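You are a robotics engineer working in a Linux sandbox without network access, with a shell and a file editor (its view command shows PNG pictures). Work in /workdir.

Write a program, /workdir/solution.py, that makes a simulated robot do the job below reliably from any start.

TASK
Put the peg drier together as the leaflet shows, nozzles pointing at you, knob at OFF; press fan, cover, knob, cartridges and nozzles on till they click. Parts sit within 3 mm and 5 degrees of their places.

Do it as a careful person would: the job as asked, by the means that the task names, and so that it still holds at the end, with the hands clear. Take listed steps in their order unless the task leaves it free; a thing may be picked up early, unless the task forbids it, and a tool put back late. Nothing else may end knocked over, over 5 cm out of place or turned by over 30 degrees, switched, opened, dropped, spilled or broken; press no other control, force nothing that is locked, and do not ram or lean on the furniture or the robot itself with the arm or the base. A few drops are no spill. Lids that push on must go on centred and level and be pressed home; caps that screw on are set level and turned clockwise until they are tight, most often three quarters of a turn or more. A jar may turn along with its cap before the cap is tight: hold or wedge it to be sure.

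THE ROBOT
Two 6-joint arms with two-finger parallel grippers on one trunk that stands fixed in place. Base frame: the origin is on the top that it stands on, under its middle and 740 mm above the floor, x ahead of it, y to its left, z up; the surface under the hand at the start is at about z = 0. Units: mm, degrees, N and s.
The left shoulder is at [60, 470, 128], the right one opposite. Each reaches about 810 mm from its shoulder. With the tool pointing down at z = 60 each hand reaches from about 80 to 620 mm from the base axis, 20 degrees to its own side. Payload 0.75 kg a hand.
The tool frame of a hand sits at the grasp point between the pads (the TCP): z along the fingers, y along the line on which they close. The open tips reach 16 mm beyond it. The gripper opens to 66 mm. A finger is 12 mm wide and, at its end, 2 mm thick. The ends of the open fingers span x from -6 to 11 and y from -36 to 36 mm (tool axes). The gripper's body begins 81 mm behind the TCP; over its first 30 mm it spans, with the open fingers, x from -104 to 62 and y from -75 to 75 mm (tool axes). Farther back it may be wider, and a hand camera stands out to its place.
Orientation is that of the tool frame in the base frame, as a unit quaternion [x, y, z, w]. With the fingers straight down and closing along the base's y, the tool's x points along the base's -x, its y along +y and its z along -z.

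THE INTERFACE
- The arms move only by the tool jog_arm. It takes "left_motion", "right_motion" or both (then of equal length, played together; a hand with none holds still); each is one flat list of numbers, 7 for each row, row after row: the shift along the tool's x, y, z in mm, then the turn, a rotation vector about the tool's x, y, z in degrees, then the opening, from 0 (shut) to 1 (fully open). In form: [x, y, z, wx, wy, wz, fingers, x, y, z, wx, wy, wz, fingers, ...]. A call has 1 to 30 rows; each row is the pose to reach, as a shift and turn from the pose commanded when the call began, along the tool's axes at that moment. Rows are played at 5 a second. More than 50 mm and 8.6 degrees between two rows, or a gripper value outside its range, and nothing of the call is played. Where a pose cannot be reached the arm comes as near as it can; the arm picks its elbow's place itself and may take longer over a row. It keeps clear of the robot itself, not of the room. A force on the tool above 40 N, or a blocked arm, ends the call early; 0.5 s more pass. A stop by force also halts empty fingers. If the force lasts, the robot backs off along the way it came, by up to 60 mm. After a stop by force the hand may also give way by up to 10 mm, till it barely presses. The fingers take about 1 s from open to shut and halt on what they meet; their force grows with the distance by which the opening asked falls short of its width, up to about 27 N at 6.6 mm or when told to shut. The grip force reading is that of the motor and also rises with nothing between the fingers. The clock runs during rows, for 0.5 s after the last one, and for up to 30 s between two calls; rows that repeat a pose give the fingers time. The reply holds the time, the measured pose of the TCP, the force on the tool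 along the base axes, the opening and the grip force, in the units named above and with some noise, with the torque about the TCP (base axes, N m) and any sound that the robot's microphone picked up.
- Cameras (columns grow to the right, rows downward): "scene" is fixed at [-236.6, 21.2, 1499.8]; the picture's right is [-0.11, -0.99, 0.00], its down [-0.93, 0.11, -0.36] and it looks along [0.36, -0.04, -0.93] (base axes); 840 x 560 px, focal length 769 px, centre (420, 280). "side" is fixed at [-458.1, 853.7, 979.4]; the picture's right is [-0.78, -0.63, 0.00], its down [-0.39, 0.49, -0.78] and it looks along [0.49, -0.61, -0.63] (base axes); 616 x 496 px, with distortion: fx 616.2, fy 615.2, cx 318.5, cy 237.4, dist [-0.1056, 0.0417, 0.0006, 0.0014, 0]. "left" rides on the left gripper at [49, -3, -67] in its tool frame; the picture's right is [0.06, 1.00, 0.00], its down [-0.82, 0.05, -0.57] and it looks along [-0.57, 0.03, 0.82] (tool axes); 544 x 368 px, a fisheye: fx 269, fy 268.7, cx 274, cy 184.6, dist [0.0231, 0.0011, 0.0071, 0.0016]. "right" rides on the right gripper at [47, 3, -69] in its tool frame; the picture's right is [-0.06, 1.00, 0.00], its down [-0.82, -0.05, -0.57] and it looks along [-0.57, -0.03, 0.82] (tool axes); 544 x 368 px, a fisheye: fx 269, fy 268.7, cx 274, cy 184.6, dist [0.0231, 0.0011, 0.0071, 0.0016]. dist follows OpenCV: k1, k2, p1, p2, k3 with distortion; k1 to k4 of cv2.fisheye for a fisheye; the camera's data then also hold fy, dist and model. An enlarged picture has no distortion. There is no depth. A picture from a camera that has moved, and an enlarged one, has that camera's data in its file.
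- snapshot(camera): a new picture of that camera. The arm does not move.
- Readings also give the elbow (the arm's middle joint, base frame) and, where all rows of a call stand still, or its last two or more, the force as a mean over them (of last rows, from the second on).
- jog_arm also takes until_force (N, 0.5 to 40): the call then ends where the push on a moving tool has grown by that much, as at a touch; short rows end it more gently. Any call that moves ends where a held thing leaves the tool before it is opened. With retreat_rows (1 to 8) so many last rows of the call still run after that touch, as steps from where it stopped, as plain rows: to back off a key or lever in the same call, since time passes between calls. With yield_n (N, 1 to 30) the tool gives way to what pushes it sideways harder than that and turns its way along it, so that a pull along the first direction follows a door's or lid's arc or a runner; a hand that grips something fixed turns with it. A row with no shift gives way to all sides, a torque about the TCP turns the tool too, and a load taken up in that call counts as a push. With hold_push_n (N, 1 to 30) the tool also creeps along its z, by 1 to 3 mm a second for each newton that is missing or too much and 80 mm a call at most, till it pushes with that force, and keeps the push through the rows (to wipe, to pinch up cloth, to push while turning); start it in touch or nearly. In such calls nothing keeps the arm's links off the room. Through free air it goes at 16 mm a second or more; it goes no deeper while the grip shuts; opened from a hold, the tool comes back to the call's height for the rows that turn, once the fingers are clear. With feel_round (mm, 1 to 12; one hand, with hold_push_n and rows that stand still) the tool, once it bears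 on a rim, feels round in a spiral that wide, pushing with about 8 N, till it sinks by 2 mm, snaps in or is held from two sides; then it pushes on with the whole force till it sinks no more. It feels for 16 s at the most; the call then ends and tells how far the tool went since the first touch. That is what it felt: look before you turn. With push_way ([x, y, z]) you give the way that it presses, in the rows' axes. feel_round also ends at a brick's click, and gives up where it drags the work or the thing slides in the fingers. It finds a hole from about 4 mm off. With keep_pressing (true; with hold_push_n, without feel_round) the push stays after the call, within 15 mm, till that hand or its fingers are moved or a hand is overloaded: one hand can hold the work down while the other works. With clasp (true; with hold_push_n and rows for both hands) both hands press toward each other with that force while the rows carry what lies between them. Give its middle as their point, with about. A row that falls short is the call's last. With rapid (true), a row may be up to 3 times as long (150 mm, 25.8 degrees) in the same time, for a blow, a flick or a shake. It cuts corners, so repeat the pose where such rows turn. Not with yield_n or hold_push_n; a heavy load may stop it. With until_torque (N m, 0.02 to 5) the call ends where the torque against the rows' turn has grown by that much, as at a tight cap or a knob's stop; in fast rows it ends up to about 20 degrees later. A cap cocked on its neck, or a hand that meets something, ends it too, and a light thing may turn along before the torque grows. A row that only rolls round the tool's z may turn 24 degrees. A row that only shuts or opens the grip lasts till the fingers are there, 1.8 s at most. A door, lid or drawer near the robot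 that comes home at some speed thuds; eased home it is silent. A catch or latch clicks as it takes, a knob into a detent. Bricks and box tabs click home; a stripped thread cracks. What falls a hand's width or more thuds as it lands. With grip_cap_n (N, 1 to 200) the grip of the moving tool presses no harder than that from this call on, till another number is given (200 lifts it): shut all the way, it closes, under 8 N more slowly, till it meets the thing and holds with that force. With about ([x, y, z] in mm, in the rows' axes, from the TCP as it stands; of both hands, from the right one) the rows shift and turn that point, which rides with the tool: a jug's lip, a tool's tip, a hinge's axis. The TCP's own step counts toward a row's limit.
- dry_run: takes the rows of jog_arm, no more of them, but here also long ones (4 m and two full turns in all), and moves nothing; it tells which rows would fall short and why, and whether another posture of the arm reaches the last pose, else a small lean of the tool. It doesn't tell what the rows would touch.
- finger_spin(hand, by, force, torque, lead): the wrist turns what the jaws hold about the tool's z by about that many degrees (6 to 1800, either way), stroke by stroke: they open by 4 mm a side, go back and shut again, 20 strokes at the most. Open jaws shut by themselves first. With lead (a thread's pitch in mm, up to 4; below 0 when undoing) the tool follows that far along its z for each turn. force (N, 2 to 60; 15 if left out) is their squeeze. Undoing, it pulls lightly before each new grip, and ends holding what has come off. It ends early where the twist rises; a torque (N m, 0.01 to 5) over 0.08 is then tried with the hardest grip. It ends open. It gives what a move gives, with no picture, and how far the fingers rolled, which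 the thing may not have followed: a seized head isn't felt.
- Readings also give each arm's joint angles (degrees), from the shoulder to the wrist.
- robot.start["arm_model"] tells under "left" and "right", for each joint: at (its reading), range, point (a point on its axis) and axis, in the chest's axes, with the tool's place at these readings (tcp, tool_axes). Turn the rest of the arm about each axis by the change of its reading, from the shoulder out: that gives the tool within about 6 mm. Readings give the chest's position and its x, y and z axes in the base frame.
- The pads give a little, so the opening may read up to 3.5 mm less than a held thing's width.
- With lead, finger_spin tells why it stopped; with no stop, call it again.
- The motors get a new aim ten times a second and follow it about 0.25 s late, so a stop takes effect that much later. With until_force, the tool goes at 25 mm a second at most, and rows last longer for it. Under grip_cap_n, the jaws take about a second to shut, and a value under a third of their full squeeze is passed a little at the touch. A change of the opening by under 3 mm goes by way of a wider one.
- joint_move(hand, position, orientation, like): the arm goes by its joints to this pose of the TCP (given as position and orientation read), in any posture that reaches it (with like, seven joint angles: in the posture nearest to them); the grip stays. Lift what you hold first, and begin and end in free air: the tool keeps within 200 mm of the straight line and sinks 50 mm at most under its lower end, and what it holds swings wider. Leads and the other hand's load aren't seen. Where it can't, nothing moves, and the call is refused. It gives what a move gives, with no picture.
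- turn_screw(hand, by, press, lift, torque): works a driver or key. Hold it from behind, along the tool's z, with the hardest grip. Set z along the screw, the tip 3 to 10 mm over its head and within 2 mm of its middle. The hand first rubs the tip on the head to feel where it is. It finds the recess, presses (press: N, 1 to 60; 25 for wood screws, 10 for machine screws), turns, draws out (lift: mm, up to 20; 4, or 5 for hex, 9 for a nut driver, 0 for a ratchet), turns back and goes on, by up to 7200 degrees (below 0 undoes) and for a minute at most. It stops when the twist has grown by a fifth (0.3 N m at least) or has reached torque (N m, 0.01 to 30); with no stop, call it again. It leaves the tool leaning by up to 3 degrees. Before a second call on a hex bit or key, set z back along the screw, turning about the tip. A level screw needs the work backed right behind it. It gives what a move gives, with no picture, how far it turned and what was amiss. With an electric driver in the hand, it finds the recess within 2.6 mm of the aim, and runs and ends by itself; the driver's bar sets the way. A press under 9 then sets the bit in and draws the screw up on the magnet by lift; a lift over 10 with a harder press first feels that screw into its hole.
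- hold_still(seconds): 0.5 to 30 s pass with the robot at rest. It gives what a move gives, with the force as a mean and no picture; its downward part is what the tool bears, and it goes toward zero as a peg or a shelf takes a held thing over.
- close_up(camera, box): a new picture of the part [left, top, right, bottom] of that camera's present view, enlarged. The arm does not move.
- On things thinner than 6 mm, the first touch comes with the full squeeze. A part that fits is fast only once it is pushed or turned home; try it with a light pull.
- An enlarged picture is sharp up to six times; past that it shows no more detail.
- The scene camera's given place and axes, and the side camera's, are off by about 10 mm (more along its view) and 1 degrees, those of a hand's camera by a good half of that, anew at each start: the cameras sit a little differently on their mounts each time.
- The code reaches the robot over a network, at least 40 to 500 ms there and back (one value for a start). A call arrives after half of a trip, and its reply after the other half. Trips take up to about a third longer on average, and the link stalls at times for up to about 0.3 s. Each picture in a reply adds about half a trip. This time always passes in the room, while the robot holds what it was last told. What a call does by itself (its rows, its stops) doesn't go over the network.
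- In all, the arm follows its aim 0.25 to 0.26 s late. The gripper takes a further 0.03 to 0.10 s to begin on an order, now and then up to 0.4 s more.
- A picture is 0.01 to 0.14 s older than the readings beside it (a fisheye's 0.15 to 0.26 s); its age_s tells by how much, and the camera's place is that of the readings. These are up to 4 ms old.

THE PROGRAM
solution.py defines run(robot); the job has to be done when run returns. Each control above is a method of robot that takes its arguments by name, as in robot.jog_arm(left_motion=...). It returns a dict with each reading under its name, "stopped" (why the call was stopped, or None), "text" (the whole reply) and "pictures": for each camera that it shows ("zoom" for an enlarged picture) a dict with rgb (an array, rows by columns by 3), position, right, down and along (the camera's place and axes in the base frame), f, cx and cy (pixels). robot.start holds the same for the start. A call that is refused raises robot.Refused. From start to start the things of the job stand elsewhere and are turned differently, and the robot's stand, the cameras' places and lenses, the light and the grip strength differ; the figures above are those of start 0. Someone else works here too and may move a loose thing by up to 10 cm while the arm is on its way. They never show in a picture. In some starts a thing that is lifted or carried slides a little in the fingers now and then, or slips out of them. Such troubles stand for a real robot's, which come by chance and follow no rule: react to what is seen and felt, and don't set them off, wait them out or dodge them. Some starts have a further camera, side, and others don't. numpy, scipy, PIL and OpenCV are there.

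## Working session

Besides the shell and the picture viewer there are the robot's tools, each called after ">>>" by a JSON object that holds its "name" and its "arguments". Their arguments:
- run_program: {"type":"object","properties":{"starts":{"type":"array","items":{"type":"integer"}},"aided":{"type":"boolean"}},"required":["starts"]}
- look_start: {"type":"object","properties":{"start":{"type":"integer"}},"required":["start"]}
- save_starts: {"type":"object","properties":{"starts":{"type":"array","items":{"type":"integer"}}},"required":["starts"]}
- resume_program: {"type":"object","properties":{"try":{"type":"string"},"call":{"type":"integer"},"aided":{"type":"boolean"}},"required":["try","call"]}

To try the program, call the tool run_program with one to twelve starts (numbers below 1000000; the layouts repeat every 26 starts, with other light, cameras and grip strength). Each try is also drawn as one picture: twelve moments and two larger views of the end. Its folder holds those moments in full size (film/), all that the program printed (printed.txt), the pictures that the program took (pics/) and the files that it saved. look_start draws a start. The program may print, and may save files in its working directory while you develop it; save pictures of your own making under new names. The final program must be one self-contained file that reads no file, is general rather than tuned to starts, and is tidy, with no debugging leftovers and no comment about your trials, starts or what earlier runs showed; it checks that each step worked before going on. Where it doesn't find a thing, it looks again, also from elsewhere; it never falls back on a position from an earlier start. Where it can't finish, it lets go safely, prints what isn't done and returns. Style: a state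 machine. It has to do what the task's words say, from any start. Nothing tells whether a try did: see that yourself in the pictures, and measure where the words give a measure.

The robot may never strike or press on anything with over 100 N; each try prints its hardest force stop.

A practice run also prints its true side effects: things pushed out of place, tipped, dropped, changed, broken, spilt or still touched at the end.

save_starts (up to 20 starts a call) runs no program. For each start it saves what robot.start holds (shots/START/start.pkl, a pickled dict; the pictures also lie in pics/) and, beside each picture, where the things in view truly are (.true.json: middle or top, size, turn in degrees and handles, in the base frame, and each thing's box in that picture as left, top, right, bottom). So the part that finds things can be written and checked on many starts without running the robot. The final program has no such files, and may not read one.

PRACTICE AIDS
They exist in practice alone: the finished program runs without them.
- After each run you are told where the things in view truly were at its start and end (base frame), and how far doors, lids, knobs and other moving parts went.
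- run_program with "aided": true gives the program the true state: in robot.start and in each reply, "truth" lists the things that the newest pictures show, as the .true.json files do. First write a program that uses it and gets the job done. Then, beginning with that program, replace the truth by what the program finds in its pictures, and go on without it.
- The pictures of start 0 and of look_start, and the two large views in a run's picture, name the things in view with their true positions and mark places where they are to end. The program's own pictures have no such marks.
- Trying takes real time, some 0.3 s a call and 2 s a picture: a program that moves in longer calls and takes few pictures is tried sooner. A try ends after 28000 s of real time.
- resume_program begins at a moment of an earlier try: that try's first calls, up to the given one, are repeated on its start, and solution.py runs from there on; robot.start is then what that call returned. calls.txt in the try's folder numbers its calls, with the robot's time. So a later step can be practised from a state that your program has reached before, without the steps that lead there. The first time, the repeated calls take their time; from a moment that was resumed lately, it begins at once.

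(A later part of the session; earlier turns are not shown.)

```bash
cd /workdir && cat src/h_job.py | head -480
```

```text
# ---------------------------------------------------------------- the job

UP = np.array([0, 0, 1.0])
MOST_SETBACKS = 40
MOST_MOVES = 90
MOST_STROKES = 8
MOST_CORRECTIONS = 2


class State(Enum):
    CALIBRATE = auto()
    SURVEY = auto()
    SEARCH = auto()
    PLAN = auto()
    TURN_BASE = auto()
    EXAMINE = auto()
    APPROACH = auto()
    PICK = auto()
    SET_DOWN = auto()
    LINE_UP = auto()
    ENTER = auto()
    PRESS = auto()
    CHECK = auto()
    CORRECT = auto()
    RECOVER = auto()
    INSPECT = auto()
    GIVE_UP = auto()
    DONE = auto()


def halo(points, border):
    """The points, pushed out from their middle by a border."""
    return points + border * unit(points - (points.min(0) + points.max(0)) / 2)


def likeliest_offset(misses):
    """Where an opening most likely lies, given the offsets at which a part stood on its rim."""
    grid = np.array(list(product(np.arange(-3.6, 3.7, 0.3), repeat=2)))
    belief = np.exp(-norm(grid) / 1.1)
    for miss in misses:
        belief *= 1 - 0.92 * np.exp(-(norm(grid - miss) / 0.9) ** 4)
    return grid[(np.exp(-(norm(grid[:, None] - grid) / 0.8) ** 2) @ belief).argmax()]


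class Job:
    """The state machine: each state is the method of its name, and gives the next state."""

    def __init__(self, robot):
        self.robot, self.world = robot, World()
        self.arms = [Arm(robot, side) for side in SHOULDERS]
        self.planner = Planner(self.world, self.arms)
        self.rough_room = TRUNK + [CLUTTER]
        self.scene_error = np.eye(4)
        self.calibrated = False
        self.move, self.stroke, self.goal, self.misses = NO_MOVE, None, None, []
        self.setbacks = self.moves = self.strokes = self.searches = self.line_ups = self.checks = 0

    def run(self):
        state = State.CALIBRATE
        while state is not State.DONE:
            try:
                state = getattr(self, state.name.lower())()
            except (Setback, self.robot.Refused) as trouble:
                print(f"{state.name}: {trouble}")
                self.setbacks += 1
                state = State.RECOVER if self.setbacks < MOST_SETBACKS else State.GIVE_UP

    # -------- moving and looking

    def obstacles(self, arm):
        others = [solid for other in self.arms if other is not arm for solid in other.solids()]
        return (self.rough_room or self.world.obstacles()) + others

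    def travel(self, arm, joints):
        arm.travel(joints, self.obstacles(arm))

    def stow(self, but=None):
        for arm in sorted(self.arms, key=lambda arm: -arm.tool[Z, 3]):
            if arm is not but and np.abs(arm.joints - STOWED).max() > 5:
                self.travel(arm, STOWED)

    def overview(self):
        self.stow()
        view = scene_view(self.robot)
        view.pose, view.screens = self.scene_error @ view.pose, [solid for arm in self.arms for solid in arm.solids()]
        return view

    def look(self, arm, points, subject):
        """A picture from the hand's camera, in which all things but the subject may block the sight."""
        view = arm.look(points)
        view.screens += self.world.things([subject])
        if arm.held and arm.held is not subject:
            view.screens += arm.carried.solids()
        return view

    def sight(self, arm, thing):
        """Measures a resting part with the hand's camera; forgets it if it is not there."""
        view, model = self.look(arm, halo(thing.corners, 22), thing), thing.model
        guesses = [thing.pose]
        if view.pose[Z, Z] < -0.4:
            turns = turn(Z, np.arange(-16, 17, 8.0) if model.period or not thing.upright else [0])
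            guesses += search(view, model, shift(*thing.middle) @ turns @ shift(*-thing.middle) @ thing.pose, 20)[:1]
        pose, agreement = best_of(fit([view], model, guess, play_of(thing), 4, tries=6) for guess in guesses)
        if agreement < 0.55 or likeness(view, Thing(model, pose)) < 0.4:
            self.world.forget(thing)
            raise Setback(f"the {model.name} is not where it was")
        thing.pose, thing.examined = pose, True

    def measure_held(self, arm):
        """Measures how the part sits between the fingers, searching widely if it has slid."""
        model = arm.held.model
        if arm.opening < HOLDS[model].widths.min() - 8:
            raise Setback(f"the {model.name} slipped out")
        agreement = self.fit_held(arm, 10, [(0, 0)], [1.5, 2, 1.5, 0.5, 1.2, 0.8], 4)
        if agreement < 0.8:
            grasp, slips = arm.grasp, product(range(-36, 37, 9), np.array([0, -0.1, 0.1, -0.2, 0.2]) * model.height)
            self.fit_held(arm, 35, slips, [6, 2, 6, 1, 8, 6], 8)
            better = self.fit_held(arm, 10, [(0, 0)], [3, 2, 3, 0.5, 3, 2], 4)
            arm.grasp, agreement = best_of([(grasp, agreement + 0.08), (arm.grasp, better)])
        if agreement < 0.55:
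            raise Setback(f"the {model.name} does not show in the hand")

    def fit_held(self, arm, border, slips, spread, reach):
        """Fits the held part to a new picture, starting from each slip: a turn in the pads and a slide along it."""
        view = arm.look(halo(arm.carried.corners, border))
        pad = arm.tool @ shift(z=PAD)
        guesses = [pad @ turn(Y, angle) @ inv(pad) @ arm.carried.pose @ shift(z=slide) for angle, slide in slips]
        pose, agreement = best_of(fit([view], arm.held.model, guess, spread, reach, pad, 1 + 5 // len(guesses))
                                  for guess in guesses)
        arm.grasp = inv(arm.tool) @ pose
        return agreement

    def measure_base(self, arm, point):
        """The base's pose as the hand's camera sees it round a point."""
        base, pivot = self.world.base, shift(point[X], point[Y], DECK)
        view = self.look(arm, np.vstack([carry(pivot, ring(115)), point + ring(40)]), base)
        pose, agreement = fit([view], BASE, base.pose, [3, 3, 0.4, 0.2, 0.2, 0.8], 4, pivot)
        if agreement < 0.75:
            pose, agreement = best_of([(pose, agreement + 0.1),
                                       fit([view], BASE, base.pose, [15, 15, 0.4, 0.2, 0.2, 5], 14, pivot, 15)])
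        if agreement < 0.65:
            raise Setback("the base is not where it was")
        if norm(motion_of(inv(base.pose) @ pose) * [1, 1, 0, 0, 0, 2]) > 4:
            base.pose = level(pose, DECK)
        return pose

    def measure_seat(self, arm, seat):
        """The base's pose, bent so that the seat's opening lies where the hand's camera sees it."""
        world = self.world
        spot = world.base.pose @ shift(*place_of(seat.pose)[:2])
        mouth = shift(z=seat.pose[Z, 3] + seat.entry) @ spot
        if seat.model not in (TUBE, NOZZLE):
            return self.measure_base(arm, place_of(mouth))
        model, guess, tilt = (COLLAR, spot, 0.1) if seat.model is TUBE else (TUBE, shift(z=-20) @ spot, 0.6)
        view = arm.look(carry(mouth, np.vstack([ring(40, 10), ring(40, -30)])))
        view.screens += arm.carried.solids() + world.beside(spot)
        pose, agreement = fit([view], model, guess, [4, 4, 0.3, tilt, tilt, 0.1], 6, mouth, 12)
        if agreement < 0.55:
            raise Setback(f"the seat for the {seat.model.name} is not where it was")
        return pose @ inv(guess) @ world.base.pose

    def askew(self, degrees):
        """Whether the base's front looks past the robot by more than this."""
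        return abs(wrap(yaw_of(self.world.base.pose) - FACING)) > degrees

    def height(self):
        """How far the held part is above its seat."""
        return self.move.arm.carried.pose[Z, 3] - self.goal[Z, 3]

    def offset(self):
        """How far the held part is beside its seat."""
        return (place_of(self.move.arm.carried.pose) - place_of(self.goal))[:2]

    def tool_for(self, height, offset=(0, 0)):
        """The tool's pose that holds the part so far above and beside its goal."""
        return shift(*offset, height) @ self.goal @ inv(self.move.arm.grasp)

    def touch_down(self, arm, height):
        """Lowers the held part in small steps till it bears on something near this height, or is well past it."""
        stalls = 0
        while self.height() > height - 5 and stalls < np.clip(2 + (self.height() - height) // 2, 2, 4):
            before = self.height()
            arm.lower(1.5)
            stalls = stalls + 1 if before - self.height() < 0.5 else 0

    def take(self, arm, thing, choice):
        """Moves the open hand onto a part and shuts it."""
        hold = HOLDS[thing.model]
        tool = thing.pose @ hold.grasps[choice]
        arm.line(tool @ shift(z=-36), 10)
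        arm.home_in(tool @ shift(z=-16), PAD_POINT, tool[:3, Z], 1.0)
        arm.ease(tool @ shift(z=-8), PAD_POINT)
        arm.ease(tool, PAD_POINT)
        arm.set_grip(0)
        if abs(arm.opening + 1.5 - hold.widths[choice[1]]) > 4:
            thing.examined = False
            raise Setback(f"the fingers did not shut on the {thing.model.name}")
        pad = shift(z=PAD)
        slip = motion_of(inv(arm.tool @ pad) @ tool @ pad) * [1, 0, 1, 0, 1, np.isfinite(hold.widths).all()]
        arm.grasp = pad @ pose_of(slip) @ inv(pad) @ inv(hold.grasps[choice])
        arm.held = self.world.in_hand = thing
        self.world.loose.remove(thing)

    def let_go(self, arm, pose):
        """Opens the hand while it still bears down lightly, and draws it back from the part, which stays at the pose."""
        thing, hold = arm.held, HOLDS[arm.held.model]
        arm.press(arm.tool, place_of(arm.grasp), 3)
        arm.set_grip(hold.opening)
        self.drop_claim(arm)
        thing.pose = pose
        self.world.loose.append(thing)
        arm.line(arm.tool @ shift(z=-hold.back), 9)

    def drop_claim(self, arm):
        arm.held, self.world.in_hand = None, None

    # -------- states: finding out

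    def calibrate(self):
        """Finds the base, and corrects both arms and the scene camera by looking at it."""
        world, sightings = self.world, {}
        for arm in self.arms:
            arm.take_aim(arm.command)
        view = self.overview()
        seen = find_base(view)
        world.base.pose = level(seen, DECK)
        world.find_fixtures(view)
        self.rough_room = TRUNK + [CLUTTER] + [solid.grown(25) for solid in world.walls() + world.leaflet.solids()]
        for arm in self.arms:
            self.stow(but=arm)
            for joints in calibration_postures(arm, place_of(world.base.pose), self.obstacles(arm)):
                self.travel(arm, joints)
                close = arm.look(world.base.corners)
                radius = 70 if len(sightings.get(arm, ())) < 2 else 30
                guess = search(close, BASE, world.base.pose @ turn(Z, np.arange(-10, 11, 2.0)), radius)[0]
                pose, agreement = fit([close], BASE, guess, [20, 20, 20, 5, 5, 5], 10, tries=10)
                if agreement > 0.6:
                    sightings.setdefault(arm, []).append((arm.joints - arm.offsets, inv(close.pose) @ pose))
                    misfits = adjust(sightings, world.base)
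        if min(len(sightings.get(arm, ())) for arm in self.arms) < 5 or np.sort(misfits)[-2] > 2.5:
            raise Setback("the sightings of the base do not agree")
        self.scene_error = world.base.pose @ inv(seen) @ self.scene_error
        self.calibrated = True
        return State.SURVEY

    def survey(self):
        """Finds everything from above."""
        world, view = self.world, self.overview()
        world.follow_base(view)
        if self.rough_room:
            world.find_fixtures(view)
        world.review(view)
        world.find_parts(view)
        return State.SEARCH

    def search(self):
        """Looks over the table with the hands' cameras for the parts that the scene camera does not show."""
        world = self.world
        self.rough_room = world.obstacles() + [CLUTTER]
        places = [place_of(world.base.pose)] + [np.array([x, y, 0.0]) for y in (-420, -140, 140, 420) for x in (130, 380, 590)]
        for place in [thing.middle for thing in world.refuted[-1:]] + places:
            if not any(world.missing(model) > 0 for model in HOLDS):
                break
            for arm in sorted(self.arms, key=lambda arm: norm(place_of(arm.foot) - place)):
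                self.stow(but=arm)
                postures, leans = viewpoints(arm, place, 400 - 40 * (self.searches % 3), self.obstacles(arm))
                if len(postures):
                    self.travel(arm, postures[(leans + 0.1 * norm(postures - arm.joints)).argmin()])
                    world.find_parts(arm.look(place + ring(230)))
                    break
        self.searches += 1
        self.rough_room = None
        return State.PLAN

    def plan(self):
        """Chooses what to do next."""
        world = self.world
        self.moves, self.line_ups, self.checks, self.misses = self.moves + 1, 0, 0, []
        step = next((step for step in world.steps if not all(seat.filled for seat in step)), None)
        if self.moves > MOST_MOVES:
            return State.GIVE_UP
        if world.in_hand:
            self.move = self.planner.put_away(self.move)
            return State.GIVE_UP if self.move is NO_MOVE else State.SET_DOWN
        collars_free = not any(thing.model is TRAY for thing in world.seated)
        if self.askew(8 if self.strokes and not world.seated else 20) and collars_free and self.strokes < MOST_STROKES:
            move, self.stroke = self.planner.next_for_base()
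            if self.stroke:
                return State.TURN_BASE
            if move is NO_MOVE:
                self.strokes += 3
                raise Setback("there is no way to turn the base")
        elif step is None:
            return State.INSPECT
        else:
            move = self.planner.next_move(step)
        if move is NO_MOVE:
            self.setbacks += MOST_SETBACKS // 8
            for thing in [thing for thing in world.loose if thing.model is step[0].model]:
                world.forget(thing)
            raise Setback(f"no {step[0].model.name} can be brought to its place")
        self.move = move
        self.stow(but=move.arm)
        return State.APPROACH if move.thing.upright or move.thing.examined else State.EXAMINE

    def examine(self):
        """Finds out from two sides how a part lies."""
        arm, thing, views = self.move.arm, self.move.thing, []
        postures = viewpoints(arm, thing.middle, 190 + thing.model.radius, self.obstacles(arm), 15)[0]
        ways, last = unit(place_of(arm.tool_at(postures) @ arm.camera) - thing.middle), UP
        for apart in (0.0, 0.6) if len(postures) else ():
            chosen = (200 * np.abs(norm(ways - last) - apart) + 0.2 * norm(postures - arm.joints)).argmin()
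            self.travel(arm, postures[chosen])
            views, last = views + [self.look(arm, thing.middle + ring(thing.model.radius + 45), thing)], ways[chosen]
        if views:
            guesses = [thing] + [guess for view in views for _, guess in
                                 self.world.explanations(view, thing.model, view.pixels(thing.middle), [])]
            pose, agreement = best_of(fit(views, thing.model, guess.pose, [8, 8, 6, 6, 6, 10], 4, tries=2) for guess in guesses)
            if agreement * max(likeness(view, Thing(thing.model, pose)) for view in views) < 0.45:
                self.world.forget(thing)
                raise Setback(f"the {thing.model.name} is not where it was")
            thing.pose = squared(thing.model, pose)
        thing.examined = True
        return State.PLAN

    # -------- states: handling

    def turn_base(self):
        """Grips two opposite collars and takes the base along its path, pulling the harder the more it lags."""
        (path, tools), self.strokes = self.stroke, self.strokes + 1
        self.stow(but=self.arms[0])
        for arm in self.arms:
            arm.grip = COLLAR_OPENING / FULL_OPENING
            self.travel(arm, arm.solve(tools[arm][0]))
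            tool = level(self.measure_base(arm, place_of(tools[arm][1])), DECK) @ inv(path[0]) @ tools[arm][1]
            if norm(place_of(tool) - place_of(tools[arm][1])) > 20:
                raise Setback("the base is not where it was")
            arm.line(shift(z=28) @ tool, 10)
            arm.home_in(shift(z=6) @ tool, PAD_POINT, -UP, 1.0)
            arm.ease(shift(z=3) @ tool, PAD_POINT)
            arm.ease(tool, PAD_POINT)
            arm.set_grip(0)
        grips = {arm: inv(path[0]) @ arm.tool for arm in self.arms}
        pulls = {arm: np.array([0, 0, 2.0]) for arm in self.arms}
        for pose in [*path[1:], path[-1], path[-1]]:
            if any(abs(arm.opening - 32) > 4 for arm in self.arms):
                raise Setback("the fingers are not on the collars")
            jog_together({arm: arm.drag(pose @ grips[arm], pulls[arm]) for arm in self.arms})
            self.world.base.pose = pose
            for arm in self.arms:
                pulls[arm][:2] = 0.8 * pulls[arm][:2] - 0.25 * arm.miss(pose @ grips[arm], PAD_POINT)[:2]
        for arm in self.arms:
            arm.play([arm.command_for(arm.joints, 0)])
        for arm in self.arms:
            arm.set_grip(COLLAR_OPENING)
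            arm.line(shift(z=50) @ arm.tool, 8)
        return State.SURVEY

    def approach(self):
        """Brings the open hand before the part and looks at it."""
        arm, thing = self.move.arm, self.move.thing
        hold, planned = HOLDS[thing.model], thing.pose
        arm.grip = hold.opening / FULL_OPENING
        self.travel(arm, arm.solve(planned @ hold.grasps[self.move.choice] @ shift(z=-hold.back)))
        self.sight(arm, thing)
        return State.PICK if norm(motion_of(inv(planned) @ thing.pose)) < 12 else State.PLAN

    def pick(self):
        arm, thing, choice = self.move.arm, self.move.thing, self.move.choice
        self.planner.failures.append((arm, thing.pose @ HOLDS[thing.model].grasps[choice]))
        self.take(arm, thing, choice)
        arm.line(shift(z=45) @ arm.tool, 8)
        self.planner.failures.pop()
        return State.LINE_UP if self.move.seat else State.SET_DOWN

    def set_down(self):
        arm, thing, self.goal = self.move.arm, self.move.thing, self.move.goal
        self.planner.failures.append((arm, self.tool_for(0)))
        self.travel(arm, arm.solve(self.tool_for(40)))
        with suppress(Setback):
            self.measure_held(arm)
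        arm.line(self.tool_for(14), 9)
        arm.ease(self.tool_for(5), place_of(arm.grasp))
        self.touch_down(arm, 0)
        self.let_go(arm, shift(*self.offset()) @ self.goal)
        self.sight(arm, thing)
        self.planner.failures.pop()
        return State.PLAN

    def line_up(self):
        """Holds the part beside its seat and measures the one against the other."""
        arm, seat, world = self.move.arm, self.move.seat, self.world
        self.goal, self.line_ups = world.base.pose @ self.move.goal, self.line_ups + 1
        if self.line_ups == 1:
            self.planner.failures.append((arm, self.tool_for(0)))
        if self.line_ups > 3:
            raise Setback(f"the {seat.model.name} does not go home")
        posture, shown = self.peek(arm, seat)
        self.travel(arm, posture)
        self.measure_held(arm)
        if shown > 0.1:
            self.goal = self.measure_seat(arm, seat) @ self.move.goal
        arm.line(self.tool_for(seat.entry + 22), 10)
        return State.ENTER

    def peek(self, arm, seat):
        """A posture over the seat, so far aside that the camera sees past the part, and the share of it that shows."""
        offsets = np.vstack([ring(distance, count=12)[:, :2] for distance in (20, 35, 50, 75, 105)] + [(0, 0)])
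        tools = np.array([self.tool_for(seat.entry + 30, offset) for offset in offsets])
        joints = arm.solve(tools)
        joints, tools, offsets = (each[slack(joints) > -2] for each in (joints, tools, offsets))
        if not len(joints):
            raise Setback(f"the {arm.side} arm cannot reach the seat")
        gaps = arm.gaps(joints, self.obstacles(arm), load=arm.load(), limit=12)
        edges = carry(self.goal, ring(16, seat.entry))
        if seat.model not in (TUBE, NOZZLE):
            edges = carry(self.world.base.pose, BASE.marks["bright"][:, :3])
            edges = edges[norm(edges - place_of(self.goal)).argsort()[:240:4]]
        in_hand = [solid.at(inv(arm.tool)) for solid in arm.fingers() + arm.carried.solids()]
        around = self.world.beside(self.goal)
        shown = np.array([arm.sees(carry(inv(tool), edges), in_hand + [solid.at(inv(tool)) for solid in around]).mean()
                          for tool in tools])
        best = (gaps / 6 + 1.5 * np.sqrt(shown) - norm(offsets) / 120).argmax()
        return joints[best], shown[best]

    def enter(self):
        """Lowers the part into the seat's opening, trying beside it where it stands on the rim."""
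        arm, entry, misses = self.move.arm, self.move.seat.entry, self.misses
        for _ in range(3 + self.line_ups):
            offset = likeliest_offset(misses)
            arm.ease(self.tool_for(entry + 16, offset), place_of(arm.grasp))
            if misses:
                self.measure_held(arm)
            arm.home_in(self.tool_for(entry, offset), place_of(arm.grasp), -UP, 0.35)
            self.touch_down(arm, entry)
            if self.height() < entry - 3 or arm.clicked:
                return State.PRESS
            misses.append(self.offset())
        arm.line(self.tool_for(entry + 30), 8)
        return State.LINE_UP

    def press(self):
        """Pushes the part down, harder where it does not give, till it clicks or is home."""
        arm, seat, force = self.move.arm, self.move.seat, 0
        point = place_of(arm.grasp)
        while force < (28 if seat.clicks else 14) and not arm.clicked:
            before = self.height()
            arm.press(self.tool_for(before - 3.5, self.offset()), point, force)
            if before - self.height() < 1:
                if not seat.clicks and force and self.height() < seat.slack:
                    break
                force += 5
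        if not arm.clicked and self.height() > seat.slack:
            arm.line(self.tool_for(seat.entry + 30, self.offset()), 6)
            return State.LINE_UP
        return State.CHECK

    def check(self):
        """Lets go of the part and measures how it sits."""
        arm, thing, seat, home = self.move.arm, self.move.thing, self.move.seat, self.goal
        self.checks += 1
        if arm.held:
            self.let_go(arm, home)
        if seat.model is NOZZLE and self.checks <= MOST_CORRECTIONS:
            self.face(arm, thing)
        view = self.look(arm, halo(thing.corners, 14), thing)
        pose, agreement = best_of(fit([view], seat.model, shift(z=height) @ home, [2, 2, 1, 2, 2, 4], 4, home, 6)
                                  for height in (0, seat.entry))
        thing.pose = pose if agreement > 0.5 else home
        error = motion_of(inv(home) @ thing.pose)
        shows_home = (agreement > 0.5 or seat.model is FAN) and abs(error[Z]) < seat.slack and norm(error[3:5]) < 4
        if not (arm.clicked or shows_home):
            raise Setback(f"the {seat.model.name} does not sit in its place")
        twisted = seat.model in (KNOB, NOZZLE) and abs(error[5]) > 2.5
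        if self.checks <= MOST_CORRECTIONS and (twisted or seat.clicks and not arm.clicked):
            return State.CORRECT
        self.world.loose.remove(thing)
        seat.filled, arm.clicked = True, False
```

```bash
cd /workdir && sed -n 480,560p src/h_job.py; cat src/d_arm.py
```

```text
        seat.filled, arm.clicked = True, False
        self.planner.failures.pop()
        return State.PLAN

    def face(self, arm, nozzle):
        """Takes the camera to a nozzle's front or back if it sees it from the side, where its heading hardly shows."""
        def sideways(tools):
            return np.abs(unit(place_of(tools @ arm.camera) - nozzle.middle) @ nozzle.pose[:3, X])

        if sideways(arm.tool) > 0.6:
            postures = viewpoints(arm, nozzle.middle, 170, self.obstacles(arm), 15)[0]
            if len(postures):
                self.travel(arm, postures[(300 * sideways(arm.tool_at(postures)) + norm(postures - arm.joints)).argmin()])

    def correct(self):
        """Grips the seated part again, to turn it to its heading and to press it home."""
        arm, thing, hold = self.move.arm, self.move.thing, HOLDS[self.move.thing.model]
        self.travel(arm, arm.solve(thing.pose @ hold.grasps[self.move.choice] @ shift(z=-hold.back)))
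        self.take(arm, thing, self.move.choice)
        pivot = arm.carried.pose
        twist = pivot @ turn(Z, wrap(yaw_of(self.goal) - yaw_of(pivot))) @ inv(pivot)
        arm.press(twist @ arm.tool, place_of(arm.grasp), 3)
        return State.PRESS

    # -------- states: recovering and ending

    def recover(self):
        """Takes each hand back from whatever it touches."""
        for arm in self.arms:
            arm.settle()
            if arm.held and arm.clicked:
                return State.CHECK
            if arm.held and arm.opening < HOLDS[arm.held.model].widths.min() - 8:
                self.drop_claim(arm)
            if not arm.held and arm.grip == 0:
                arm.set_grip(max(arm.opening + 15, COLLAR_OPENING))
            if not self.rough_room:
                arm.back_off(self.obstacles(arm))
        if self.checks and self.move.arm.clicked:
            return State.CHECK
        return State.SURVEY if self.calibrated else State.CALIBRATE

    def inspect(self):
        """Takes the hands clear."""
        self.stow()
        print("Not done: turning the drier to the robot" if self.askew(20) else "The drier is put together.")
        return State.DONE

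    def give_up(self):
        """Sets down what is held, takes the hands clear and tells what is not done."""
        for action in (self.recover, self.free_hand, self.stow):
            with suppress(Setback, self.robot.Refused):
                action()
        print("Not done:", ", ".join(seat.model.name for seat in self.world.seats if not seat.filled) or "turning the base")
        return State.DONE

    def free_hand(self):
        if self.world.in_hand:
            self.move = self.planner.put_away(self.move)
            if self.move is not NO_MOVE:
                self.set_down()


def run(robot):
    Job(robot).run()


# ---------------------------------------------------------------- the arms

SHOULDERS = {"left": (60, 470, 128), "right": (60, -470, 128)}
ELBOW, FOREARM, HAND = (59.55, 0, 300), 300.0, 199.8
LOWEST = np.array([-110, -70, 20, -150, 10, -168.0])
HIGHEST = np.array([110, 66, 160, 150, 120, 168.0])
STOWED = np.array([0, -12, 38, 0, 30, 0.0])
FRICTION = np.array([0.11, 0.05, 0.1, 0.14, 0.19, 0.12])
FRICTION_PER_LOAD = np.array([0, 0.72, 0.5, 0, 0.3, 0])
LEAST_REVERSAL = np.array([0.06, 0.3, 0.3, 0.25, 0.25, 0.2])
STIFFNESS = np.array([1100, 6900, 5900, 1200, 1300, 1000.0])
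FULL_OPENING = 66.0
PAD = 10.0
PAD_POINT = np.array([0, 0, PAD])

FINGER = np.array([[16, -2, 8, 0, 2], [-42, -24, 24, 5, 27], [-56, -29, 27, 7, 27], [-74, -21, 18, 7, 27.0]])
UPPER_ARM = [block((-25, 25), (-25, 25), (130, 315))]
LOWER_ARM = [block((-45, 45), (-48, 48), (-30, 100)), block((-28, 28), (-28, 28), (90, 180)),
             block((-45, 45), (-48, 48), (170, 330))]
GRIPPER = [block((-22, 28), (-76, 76), (-105, -72)), block((-40, 14), (-24, 24), (-135, -85)),
           block((-118, -62), (-23, 23), (-138, -93)), block((-65, -40), (-15, 15), (-135, -110)),
           block((38, 64), (-16, 16), (-98, -72)), block((-35, 35), (-40, 40), (-220, -135))]
LINK_BEADS = [np.vstack([solid.beads() for solid in link]) + [0, 0, 0, 4] for link in (UPPER_ARM, LOWER_ARM, GRIPPER)]


def finger_points(opening, way):
    """Points on the surface of one finger; FINGER holds its sections as z, x from, x to, y from, y to."""
    heights = np.array([16, 10, 2, -8, -19, -30, -42, -56, -74])
    sections = np.array([np.interp(-heights, -FINGER[:, 0], column) for column in FINGER.T]).T
    return np.array([(x, way * (opening / 2 + y), z) for z, x0, x1, y0, y1 in sections
                     for x in (x0, (x0 + x1) / 2, x1) for y in (y0, y1)])


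def hand_beads(opening):
    points = np.vstack([finger_points(opening, way) for way in (-1, 1)])
    return np.vstack([LINK_BEADS[2], np.column_stack([points, np.zeros(len(points))])])


def links(foot, joints):
    """The poses of upper arm, forearm and tool."""
    waist, shoulder, elbow, roll, pitch, spin = np.moveaxis(joints, -1, 0)
    upper = foot @ turn(Z, waist) @ turn(Y, shoulder)
    lower = upper @ shift(*ELBOW) @ turn(Y, elbow)
    return upper, lower, lower @ shift(z=FOREARM) @ turn(Z, roll) @ turn(Y, pitch) @ turn(Z, spin) @ shift(z=HAND)


def solve(foot, tool):
    """The joint angles for tool poses; not a number where the arm is too short."""
    tool = inv(foot) @ tool
    x, y, z = np.moveaxis(place_of(tool) - HAND * tool[..., :3, Z], -1, 0)
    upper, crook, out = norm(np.array(ELBOW)), np.arctan2(ELBOW[X], ELBOW[Z]), np.hypot(x, y)
    cosine = (out ** 2 + z ** 2 - upper ** 2 - FOREARM ** 2) / (2 * upper * FOREARM)
    bend = np.arccos(np.where(np.abs(cosine) <= 1, cosine, np.nan))
    lean = np.arctan2(out, z) - np.arctan2(FOREARM * np.sin(bend), upper + FOREARM * np.cos(bend))
    waist, shoulder, elbow = np.degrees([np.arctan2(y, x), lean - crook, bend + crook])
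    wrist = turn(Y, -shoulder - elbow) @ turn(Z, -waist) @ tool
    roll, spin = np.arctan2(wrist[..., Y, Z], wrist[..., X, Z]), np.arctan2(wrist[..., Z, Y], -wrist[..., Z, X])
    return np.stack([waist, shoulder, elbow, np.degrees(roll), tilt_of(wrist), np.degrees(spin)], -1)


def slack(joints):
    """How far the joints are from a limit, or the wrist from the waist's axis; negative if not allowed."""
    wrist_out = np.sin(np.radians(joints[..., 1] + 11)) + np.sin(np.radians(joints[..., 1] + joints[..., 2]))
    room = np.minimum(np.minimum(joints - LOWEST, HIGHEST - joints).min(-1), 100 * (wrist_out - 0.3))
    return np.nan_to_num(room, nan=-99.0)


def sag_of(joints):
    """How far gravity pulls each joint past its command."""
    shoulder, elbow, roll, pitch = np.radians(joints[1:5])
    upper, lower = np.sin(shoulder + 0.2), np.sin(shoulder + elbow)
    hand = lower * np.cos(pitch) + np.cos(shoulder + elbow) * np.sin(pitch) * np.cos(roll)
    return np.array([0, 0.655 * upper + 0.635 * lower + 0.05 * hand, 0.52 * lower + 0.06 * hand, 0, 0.25 * hand, 0])


def sweep(turns):
    """About how far any point of the arm moves at the most when the joints turn by these angles."""
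    return np.radians(np.abs(turns)) @ [500, 500, 400, 180, 200, 100]


def between(start, end, spacing):
    return np.linspace(start, end, 2 + int(sweep(end - start) / spacing))


class Setback(Exception):
    """A step did not work; the job looks again and plans anew."""


class Arm:
    """One arm with its gripper and camera.

    `reading`, `aim` and commands are in the robot's own terms; `joints` and `tool` are corrected by the
    calibration, which is `foot`, `offsets` and `mount`.
    """

    def __init__(self, robot, side):
        self.robot, self.side = robot, side
        self.nominal = self.foot = shift(*SHOULDERS[side])
        self.offsets, self.mount = np.zeros(6), np.eye(4)
        self.held, self.grasp, self.grip = None, None, 1.0
        self.ways, self.bias, self.clicked = np.zeros(6), np.zeros(6), False
        self.note(robot.start)
        self.aim = self.reading
        self.lens = robot.start["pictures"][side]
        self.white, self.bracket = white_of(self.lens), inv(self.reading) @ camera_pose(self.lens)

    def note(self, reply):
        self.reading = shift(*reply[f"{self.side}_position"])
        self.reading[:3, :3] = Rotation.from_quat(reply[f"{self.side}_orientation"]).as_matrix()
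        self.opening, self.angles = reply[f"{self.side}_opening"], reply[f"{self.side}_joint angles"]
        for sound in re.findall(r"\b(snap|click|pop)\b", reply["text"]):
            self.clicked = sound != "pop"

    def solve(self, tool):
        return solve(self.foot, tool)

    def tool_at(self, joints):
        return links(self.foot, joints)[2]

    @property
    def joints(self):
        return solve(self.nominal, self.reading) + self.offsets

    @property
    def command(self):
        return solve(self.nominal, self.aim) + self.offsets

    @property
    def tool(self):
        return self.tool_at(self.joints)

    @property
    def camera(self):
        """The camera's pose in the tool frame."""
        return self.bracket @ self.mount

    @property
    def carried(self):
        """The held part, where it is now."""
        return Thing(self.held.model, self.tool @ self.grasp)

    def slopes(self, point):
        """How a point of the tool moves with each joint, in mm a degree."""
        places = carry(self.tool_at(self.joints + 0.01 * np.eye(7, 6)), [point])[:, 0]
        return (places[:6] - places[6]).T / 0.01

    def fingers(self):
        return [Solid(finger_points(self.opening, way)).at(self.tool) for way in (-1, 1)]

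    def solids(self, joints=None):
        poses = links(self.foot, self.joints if joints is None else joints)
        fingers = [Solid(finger_points(self.opening, way)) for way in (-1, 1)]
        return [solid.at(pose) for link, pose in zip((UPPER_ARM, LOWER_ARM, GRIPPER + fingers), poses) for solid in link]

    def gaps(self, joints, solids, opening=None, load=None, limit=30):
        """The room round the arm in each of the postures, with the beads of a load given in the tool frame."""
        hand = hand_beads(self.opening if opening is None else opening)
        beads = [*LINK_BEADS[:2], hand if load is None else np.vstack([hand, load])]
        centres = np.concatenate([carry(pose, b[:, :3]) for pose, b in zip(links(self.foot, joints), beads)], -2)
        return clearance(centres, np.concatenate([b[:, 3] for b in beads]), solids, limit)

    def load(self):
        if self.held is None:
            return None
        beads = self.held.model.beads
        return np.column_stack([carry(self.grasp, beads[:, :3]), beads[:, 3]])

    def pixels(self, points):
        """Where the hand's camera shows points that are given in the tool frame."""
        local = carry(inv(self.camera), points)
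        angles = np.arctan2(norm(local[:, :2]), local[:, Z])[:, None]
        return unit(local[:, :2]) * angles * self.lens["f"] + [self.lens["cx"], self.lens["cy"]]

    def sees(self, points, solids):
        """Which points the hand's camera sees past the solids; both are given in the tool frame."""
        pixels, size = self.pixels(points), np.array(self.lens["rgb"].shape[1::-1])
        hidden = np.any([solid.hides(place_of(self.camera), points, 2) for solid in solids], 0)
        return ((pixels > 15) & (pixels < size - 15)).all(1) & ~hidden

    def look(self, points):
        """An enlarged picture that holds the given points, taken once the arm has come to rest."""
        self.note(self.robot.hold_still(seconds=0.5))
        picture = close_up(self.robot, self.side, self.pixels(carry(inv(self.tool), points)))
        view = View.of(picture, self.tool @ self.camera, self.white)
        view.screens = self.fingers()
        return view

    def rows(self, commands):
        """The rows of a call that commands these postures."""
        poses = links(self.nominal, np.asarray(commands) - self.offsets)[2]
        return poses, np.column_stack([motion_of(inv(self.aim) @ poses), np.full(len(poses), self.grip)])

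    def jog(self, commands):
        jog_together({self: commands})

    def take_aim(self, command):
        """Gives a command outright; jogs count from the commanded pose, which the readings do not tell."""
        aim = links(self.nominal, command - self.offsets)[2]
        turned = Rotation.from_matrix(aim[:3, :3]).as_quat().tolist()
        with suppress(self.robot.Refused):
            self.note(self.robot.joint_move(hand=self.side, position=place_of(aim).tolist(), orientation=turned,
                                            like=self.angles))
            self.aim, self.bias = aim, np.zeros(6)

    def settle(self):
        """Takes back any push, leaving the tool where it is."""
        self.bias = np.zeros(6)
        self.take_aim(self.command_for(self.joints, 0))

    def command_for(self, joints, ways, torques=0.0):
        """The command that takes the joints to a posture along these ways, against gravity, friction and torques."""
        load = torques / STIFFNESS - sag_of(joints)
        return joints + self.bias + load + ways * (FRICTION + FRICTION_PER_LOAD * np.abs(load))

    def learn(self, before):
        """Corrects the commands' bias by what the joints did in a move through free air."""
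        surplus = self.command - self.command_for(self.joints, self.ways)
        telling = ((self.joints - before) * self.ways > 0.2) | (surplus * self.ways > 0)
        self.bias += 0.7 * telling * surplus.clip(-0.7, 0.7)

    def play(self, commands):
        """Plays commanded postures, adding rows where a step is too long for one."""
        rows = [self.command]
        for end in commands:
            tools = self.tool_at(np.linspace(rows[-1], end, 11))
            steps = 10 * motion_of(inv(tools[:-1]) @ tools[1:])
            count = 1 + int(max(norm(steps[:, :3]).max() / 47, norm(steps[:, 3:]).max() / 8.2))
            rows += list(np.linspace(rows[-1], end, count + 1)[1:])
        rows = np.array(rows[1:])
        while len(rows):
            count = np.sum(np.maximum.accumulate(norm(self.rows(rows[:30])[1][:, 3:6])) < 165)
            self.jog(rows[:count])
            rows = rows[count:]

    def follow(self, path):
        """Takes the joints through the postures in free air."""
        commands, before = [], self.joints
        for last, joints in zip([before, *path], path):
            self.ways = np.where(np.abs(joints - last) > 0.1, np.sign(joints - last), self.ways)
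            commands += [self.command_for(joints, self.ways)]
        self.play(commands)
        self.learn(before)
        if norm(motion_of(inv(self.tool_at(path[-1])) @ self.tool) * [1, 1, 1, 3, 3, 3]) > 45:
            raise Setback(f"the {self.side} arm did not get where it was sent")

    def line(self, goal, step=15.0):
        """Moves the tool straight to the goal, by `step` mm a row."""
        start = self.tool
        motion = motion_of(inv(start) @ goal)
        count = 1 + int(max(norm(motion[:3]), 4 * norm(motion[3:])) / step)
        path = self.solve(start @ pose_of(motion * np.linspace(0, 1, count + 1)[1:, None]))
        if slack(path).min() < -4:
            raise Setback(f"the {self.side} arm cannot follow a line")
        self.follow(path)

    def reachable(self, tool):
        """The posture for a pose of the tool that is close by."""
        joints = self.solve(tool)
        if not np.abs(joints - self.joints).max() < 45:
            raise Setback(f"the {self.side} arm cannot reach its aim")
        return joints

    def glide(self, command, point, step):
        """Changes the command evenly, by `step` mm a row at a point of the tool."""
        count = 1 + int(norm(self.slopes(point) @ (command - self.command)) / step)
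        self.play(np.linspace(self.command, command, count + 1)[1:])

    def ease(self, goal, point):
        """A short move in free air that puts a point of the tool in its place, sparing the joints small reversals."""
        joints, slopes = self.joints, self.slopes(point)
        steps = self.reachable(goal) - joints
        idle = np.abs(steps) < np.where(np.sign(steps) == self.ways, 0.03, LEAST_REVERSAL)
        missing, free = slopes @ (steps * idle), slopes * ~idle
        steps = steps * ~idle + np.linalg.solve(free.T @ free + np.eye(6), free.T @ missing)
        self.ways = np.where(idle, self.ways, np.sign(steps))
        self.glide(np.where(idle, self.command, self.command_for(joints + steps, self.ways)), point, 6)
        self.learn(joints)

    def miss(self, goal, point):
        """How far a point of the tool is from where it would be at the goal."""
        return (carry(self.tool, [point]) - carry(goal, [point]))[0]

    def home_in(self, goal, point, way, tolerance):
        """Nears the goal along the way in ever shorter steps, till a point of the tool is on the line to it."""
        for distance in (11, 7, 5, 3.5, 2.5):
            self.ease(shift(*-distance * way) @ goal, point)
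            if distance <= 7 and norm(np.cross(self.miss(goal, point), way)) < tolerance:
                break

    def lower(self, depth):
        """Shifts the command straight down."""
        self.glide(self.reachable(shift(z=-depth) @ self.tool_at(self.command)), np.zeros(3), 2.5)

    def press(self, goal, point, force):
        """Commands what it takes to bear straight down at a point of the tool, with the tool at the goal."""
        torques = -force * np.degrees(self.slopes(point)[Z])
        loaded = np.abs(torques) > 30 * abs(force)
        self.ways = np.where(loaded, np.sign(torques), self.ways)
        self.glide(self.command_for(self.reachable(goal), loaded * self.ways, torques), point, 3)

    def drag(self, goal, force):
        """The commands that take the tool to a goal close by while the pads bear with a force."""
        joints = self.reachable(goal)
        self.ways = np.where(np.abs(joints - self.joints) > 0.1, np.sign(joints - self.joints), 0)
        command = self.command_for(joints, self.ways, np.degrees(force @ self.slopes(PAD_POINT)))
        return np.linspace(self.command, command, 4)[1:]

    def route(self, goal, solids):
        """The shortest way to a posture, over a few in between; it may be narrow only near its ends."""
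        start, load = self.joints, self.load()
        ends = np.array([start, goal])
        end_gaps = self.gaps(ends, solids, load=load) - 2
        lifts = [end - [0, lift, 0, 0, 0, 0] for end in (start, goal) for lift in (8, 18, 35)]
        random = np.random.default_rng(0)
        for count, widening in ((0, 0.15), (40, 0.15), (120, 0.07), (120, 0)):
            mixes = start + random.uniform(size=(count, 6)) * (goal - start)
            mixes += random.normal(size=(count, 6)) * [15, 15, 20, 15, 20, 15] - [0, 15, 10, 0, 0, 0]
            stops = np.vstack([lifts, mixes])
            stops = np.vstack([start, goal, stops[(self.gaps(stops, solids, load=load) > 10) & (slack(stops) > 0)]])
            lengths, checked = norm((stops[:, None] - stops) * [1, 1, 1, 0.5, 0.5, 0.3]) + 10, set()
            for _ in range(150):
                total, before = dijkstra(lengths, indices=0, return_predecessors=True)
                if np.isinf(total[1]):
                    break
                order = [1]
                while order[0] != 0:
                    order.insert(0, before[order[0]])
                for a, b in set(zip(order, order[1:])) - checked:
                    way = between(stops[a], stops[b], 20)
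                    need = (end_gaps + widening * sweep(way[:, None] - ends)).min(1).clip(None, 22)
                    if (self.gaps(way, solids, load=load) < need).any():
                        lengths[a, b] = lengths[b, a] = 0
                        break
                    checked.add((a, b))
                else:
                    return stops[order]
        raise Setback(f"no clear way for the {self.side} arm")

    def travel(self, goal, solids):
        """Moves to a posture by a clear way, starting and stopping gently."""
        if slack(goal) < -4:
            raise Setback(f"the {self.side} arm cannot reach its aim")
        stops = self.route(goal, solids)
        dense = np.vstack([between(a, b, 8) for a, b in zip(stops, stops[1:])])
        poses = self.tool_at(dense)
        steps = motion_of(inv(poses[:-1]) @ poses[1:])
        paces = np.maximum(norm(steps[:, :3]) / 36, norm(steps[:, 3:]) / 7)
        clock = np.append(0, np.maximum(paces, np.abs(np.diff(dense, axis=0)).max(1) / 9).cumsum())
        count = int(clock[-1]) + 3
        speeds = np.minimum(1, np.minimum(np.arange(1, count + 1), np.arange(count, 0, -1)) / 3)
        times = speeds.cumsum() / speeds.sum() * clock[-1]
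        self.bias = np.zeros(6)
        self.follow(np.array([np.interp(times, clock, column) for column in dense.T]).T)
        if np.abs(self.bias).max() > 0.45:
            self.take_aim(self.command)

    def back_off(self, solids):
        """Draws the hand out of a tight place, straight up or along the fingers."""
        options = np.array([shift(z=50) @ self.tool] + ([] if self.held else [self.tool @ shift(z=-50)]))
        options = options[slack(self.solve(options)) > -4]
        if len(options) and self.gaps(self.joints[None], solids, load=self.load())[0] < 12:
            self.line(options[self.gaps(self.solve(options), solids, load=self.load()).argmax()], 8)

        self.grip = float(np.clip(opening / FULL_OPENING, 0, 1))
        self.jog([self.command] * 2)


def jog_together(commands):
    """Plays commanded postures for one arm, or as many for each of both, in one call."""
    plans = {arm: arm.rows(postures) for arm, postures in commands.items()}
    motions = {f"{arm.side}_motion": rows.ravel().round(3).tolist() for arm, (_, rows) in plans.items()}
    reply = next(iter(plans)).robot.jog_arm(**motions)
    for arm, (poses, _) in plans.items():
        arm.note(reply)
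        arm.aim, arm.bias = (arm.reading, np.zeros(6)) if reply["stopped"] else (poses[-1], arm.bias)
    if reply["stopped"]:
        raise Setback(reply["stopped"])
    if "out of reach" in reply["text"]:
        raise Setback("a pose was out of reach")


def close_up(robot, camera, pixels):
    """An enlarged picture of the part of a camera's view that holds the given pixels."""
    size = np.array(robot.start["pictures"][camera]["rgb"].shape[1::-1])
    low, high = pixels.min(0).clip(0, size - 60), pixels.max(0).clip(60, size)
    spare = np.maximum(60 - (high - low), 0) / 2
    box = np.append(low - spare, high + spare).round().astype(int).tolist()
    return robot.close_up(camera=camera, box=box)["pictures"]["zoom"]


def scene_view(robot, scale=0.8):
    """Enlarged pictures of the table from the scene camera, joined into one that looks straight down."""
    wide = robot.start["pictures"]["scene"]
    camera = View.of(wide, camera_pose(wide), white_of(wide))
    space = block((-130, 780), (-680, 640), (0, 170)).corners
    ground = np.array([camera.eye + (corner - camera.eye) * camera.eye[Z] / (camera.eye - corner)[Z] for corner in space])
    left, far, size = ground[:, Y].max(), ground[:, X].max(), (np.ptp(ground, axis=0)[[Y, X]] / scale).astype(int)
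    grid = np.mgrid[:size[1], :size[0]].astype(np.float32) * scale
    spots = camera.pixels(np.dstack([far - grid[0], left - grid[1], 0 * grid[0]]))
    pixels = camera.pixels(space).clip(0, camera.size)
    zoom = np.clip(camera.depths(np.array([300, 0, 0])) / camera.f / scale, 1.5, 3.5)
    counts = np.ceil(np.ptp(pixels, axis=0) / camera.size * zoom - 0.2).astype(int)
    cuts = [np.linspace(low, high, count + 1) for low, high, count in zip(pixels.min(0), pixels.max(0), counts)]
    rgb = sample(wide["rgb"], spots) * 0
    for (x0, x1), (y0, y1) in product(*(zip(cut, cut[1:]) for cut in cuts)):
        inside = cv2.inRange(spots, (x0 - 0.5, y0 - 0.5), (x1 - 0.5, y1 - 0.5)) > 0
        if inside.mean() > 0.002:
            tile = close_up(robot, "scene", np.array([(x0 - 3, y0 - 3), (x1 + 3, y1 + 3)]))
            within = (spots[inside] - camera.centre) * tile["f"] / camera.f + [tile["cx"] - 0.5, tile["cy"] - 0.5]
            full = np.zeros_like(spots)
            full[inside] = within
            rgb[inside] = sample(tile["rgb"], full)[inside]
    picture = {"rgb": rgb, "known": rgb.any(2, keepdims=True), "f": camera.eye[Z] / scale,
               "cx": (left - camera.eye[Y]) / scale + 0.5, "cy": (far - camera.eye[X]) / scale + 0.5}
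    return View.of(picture, shift(*camera.eye) @ turn(Z, -90) @ turn(X, 180), white_of(wide))
```

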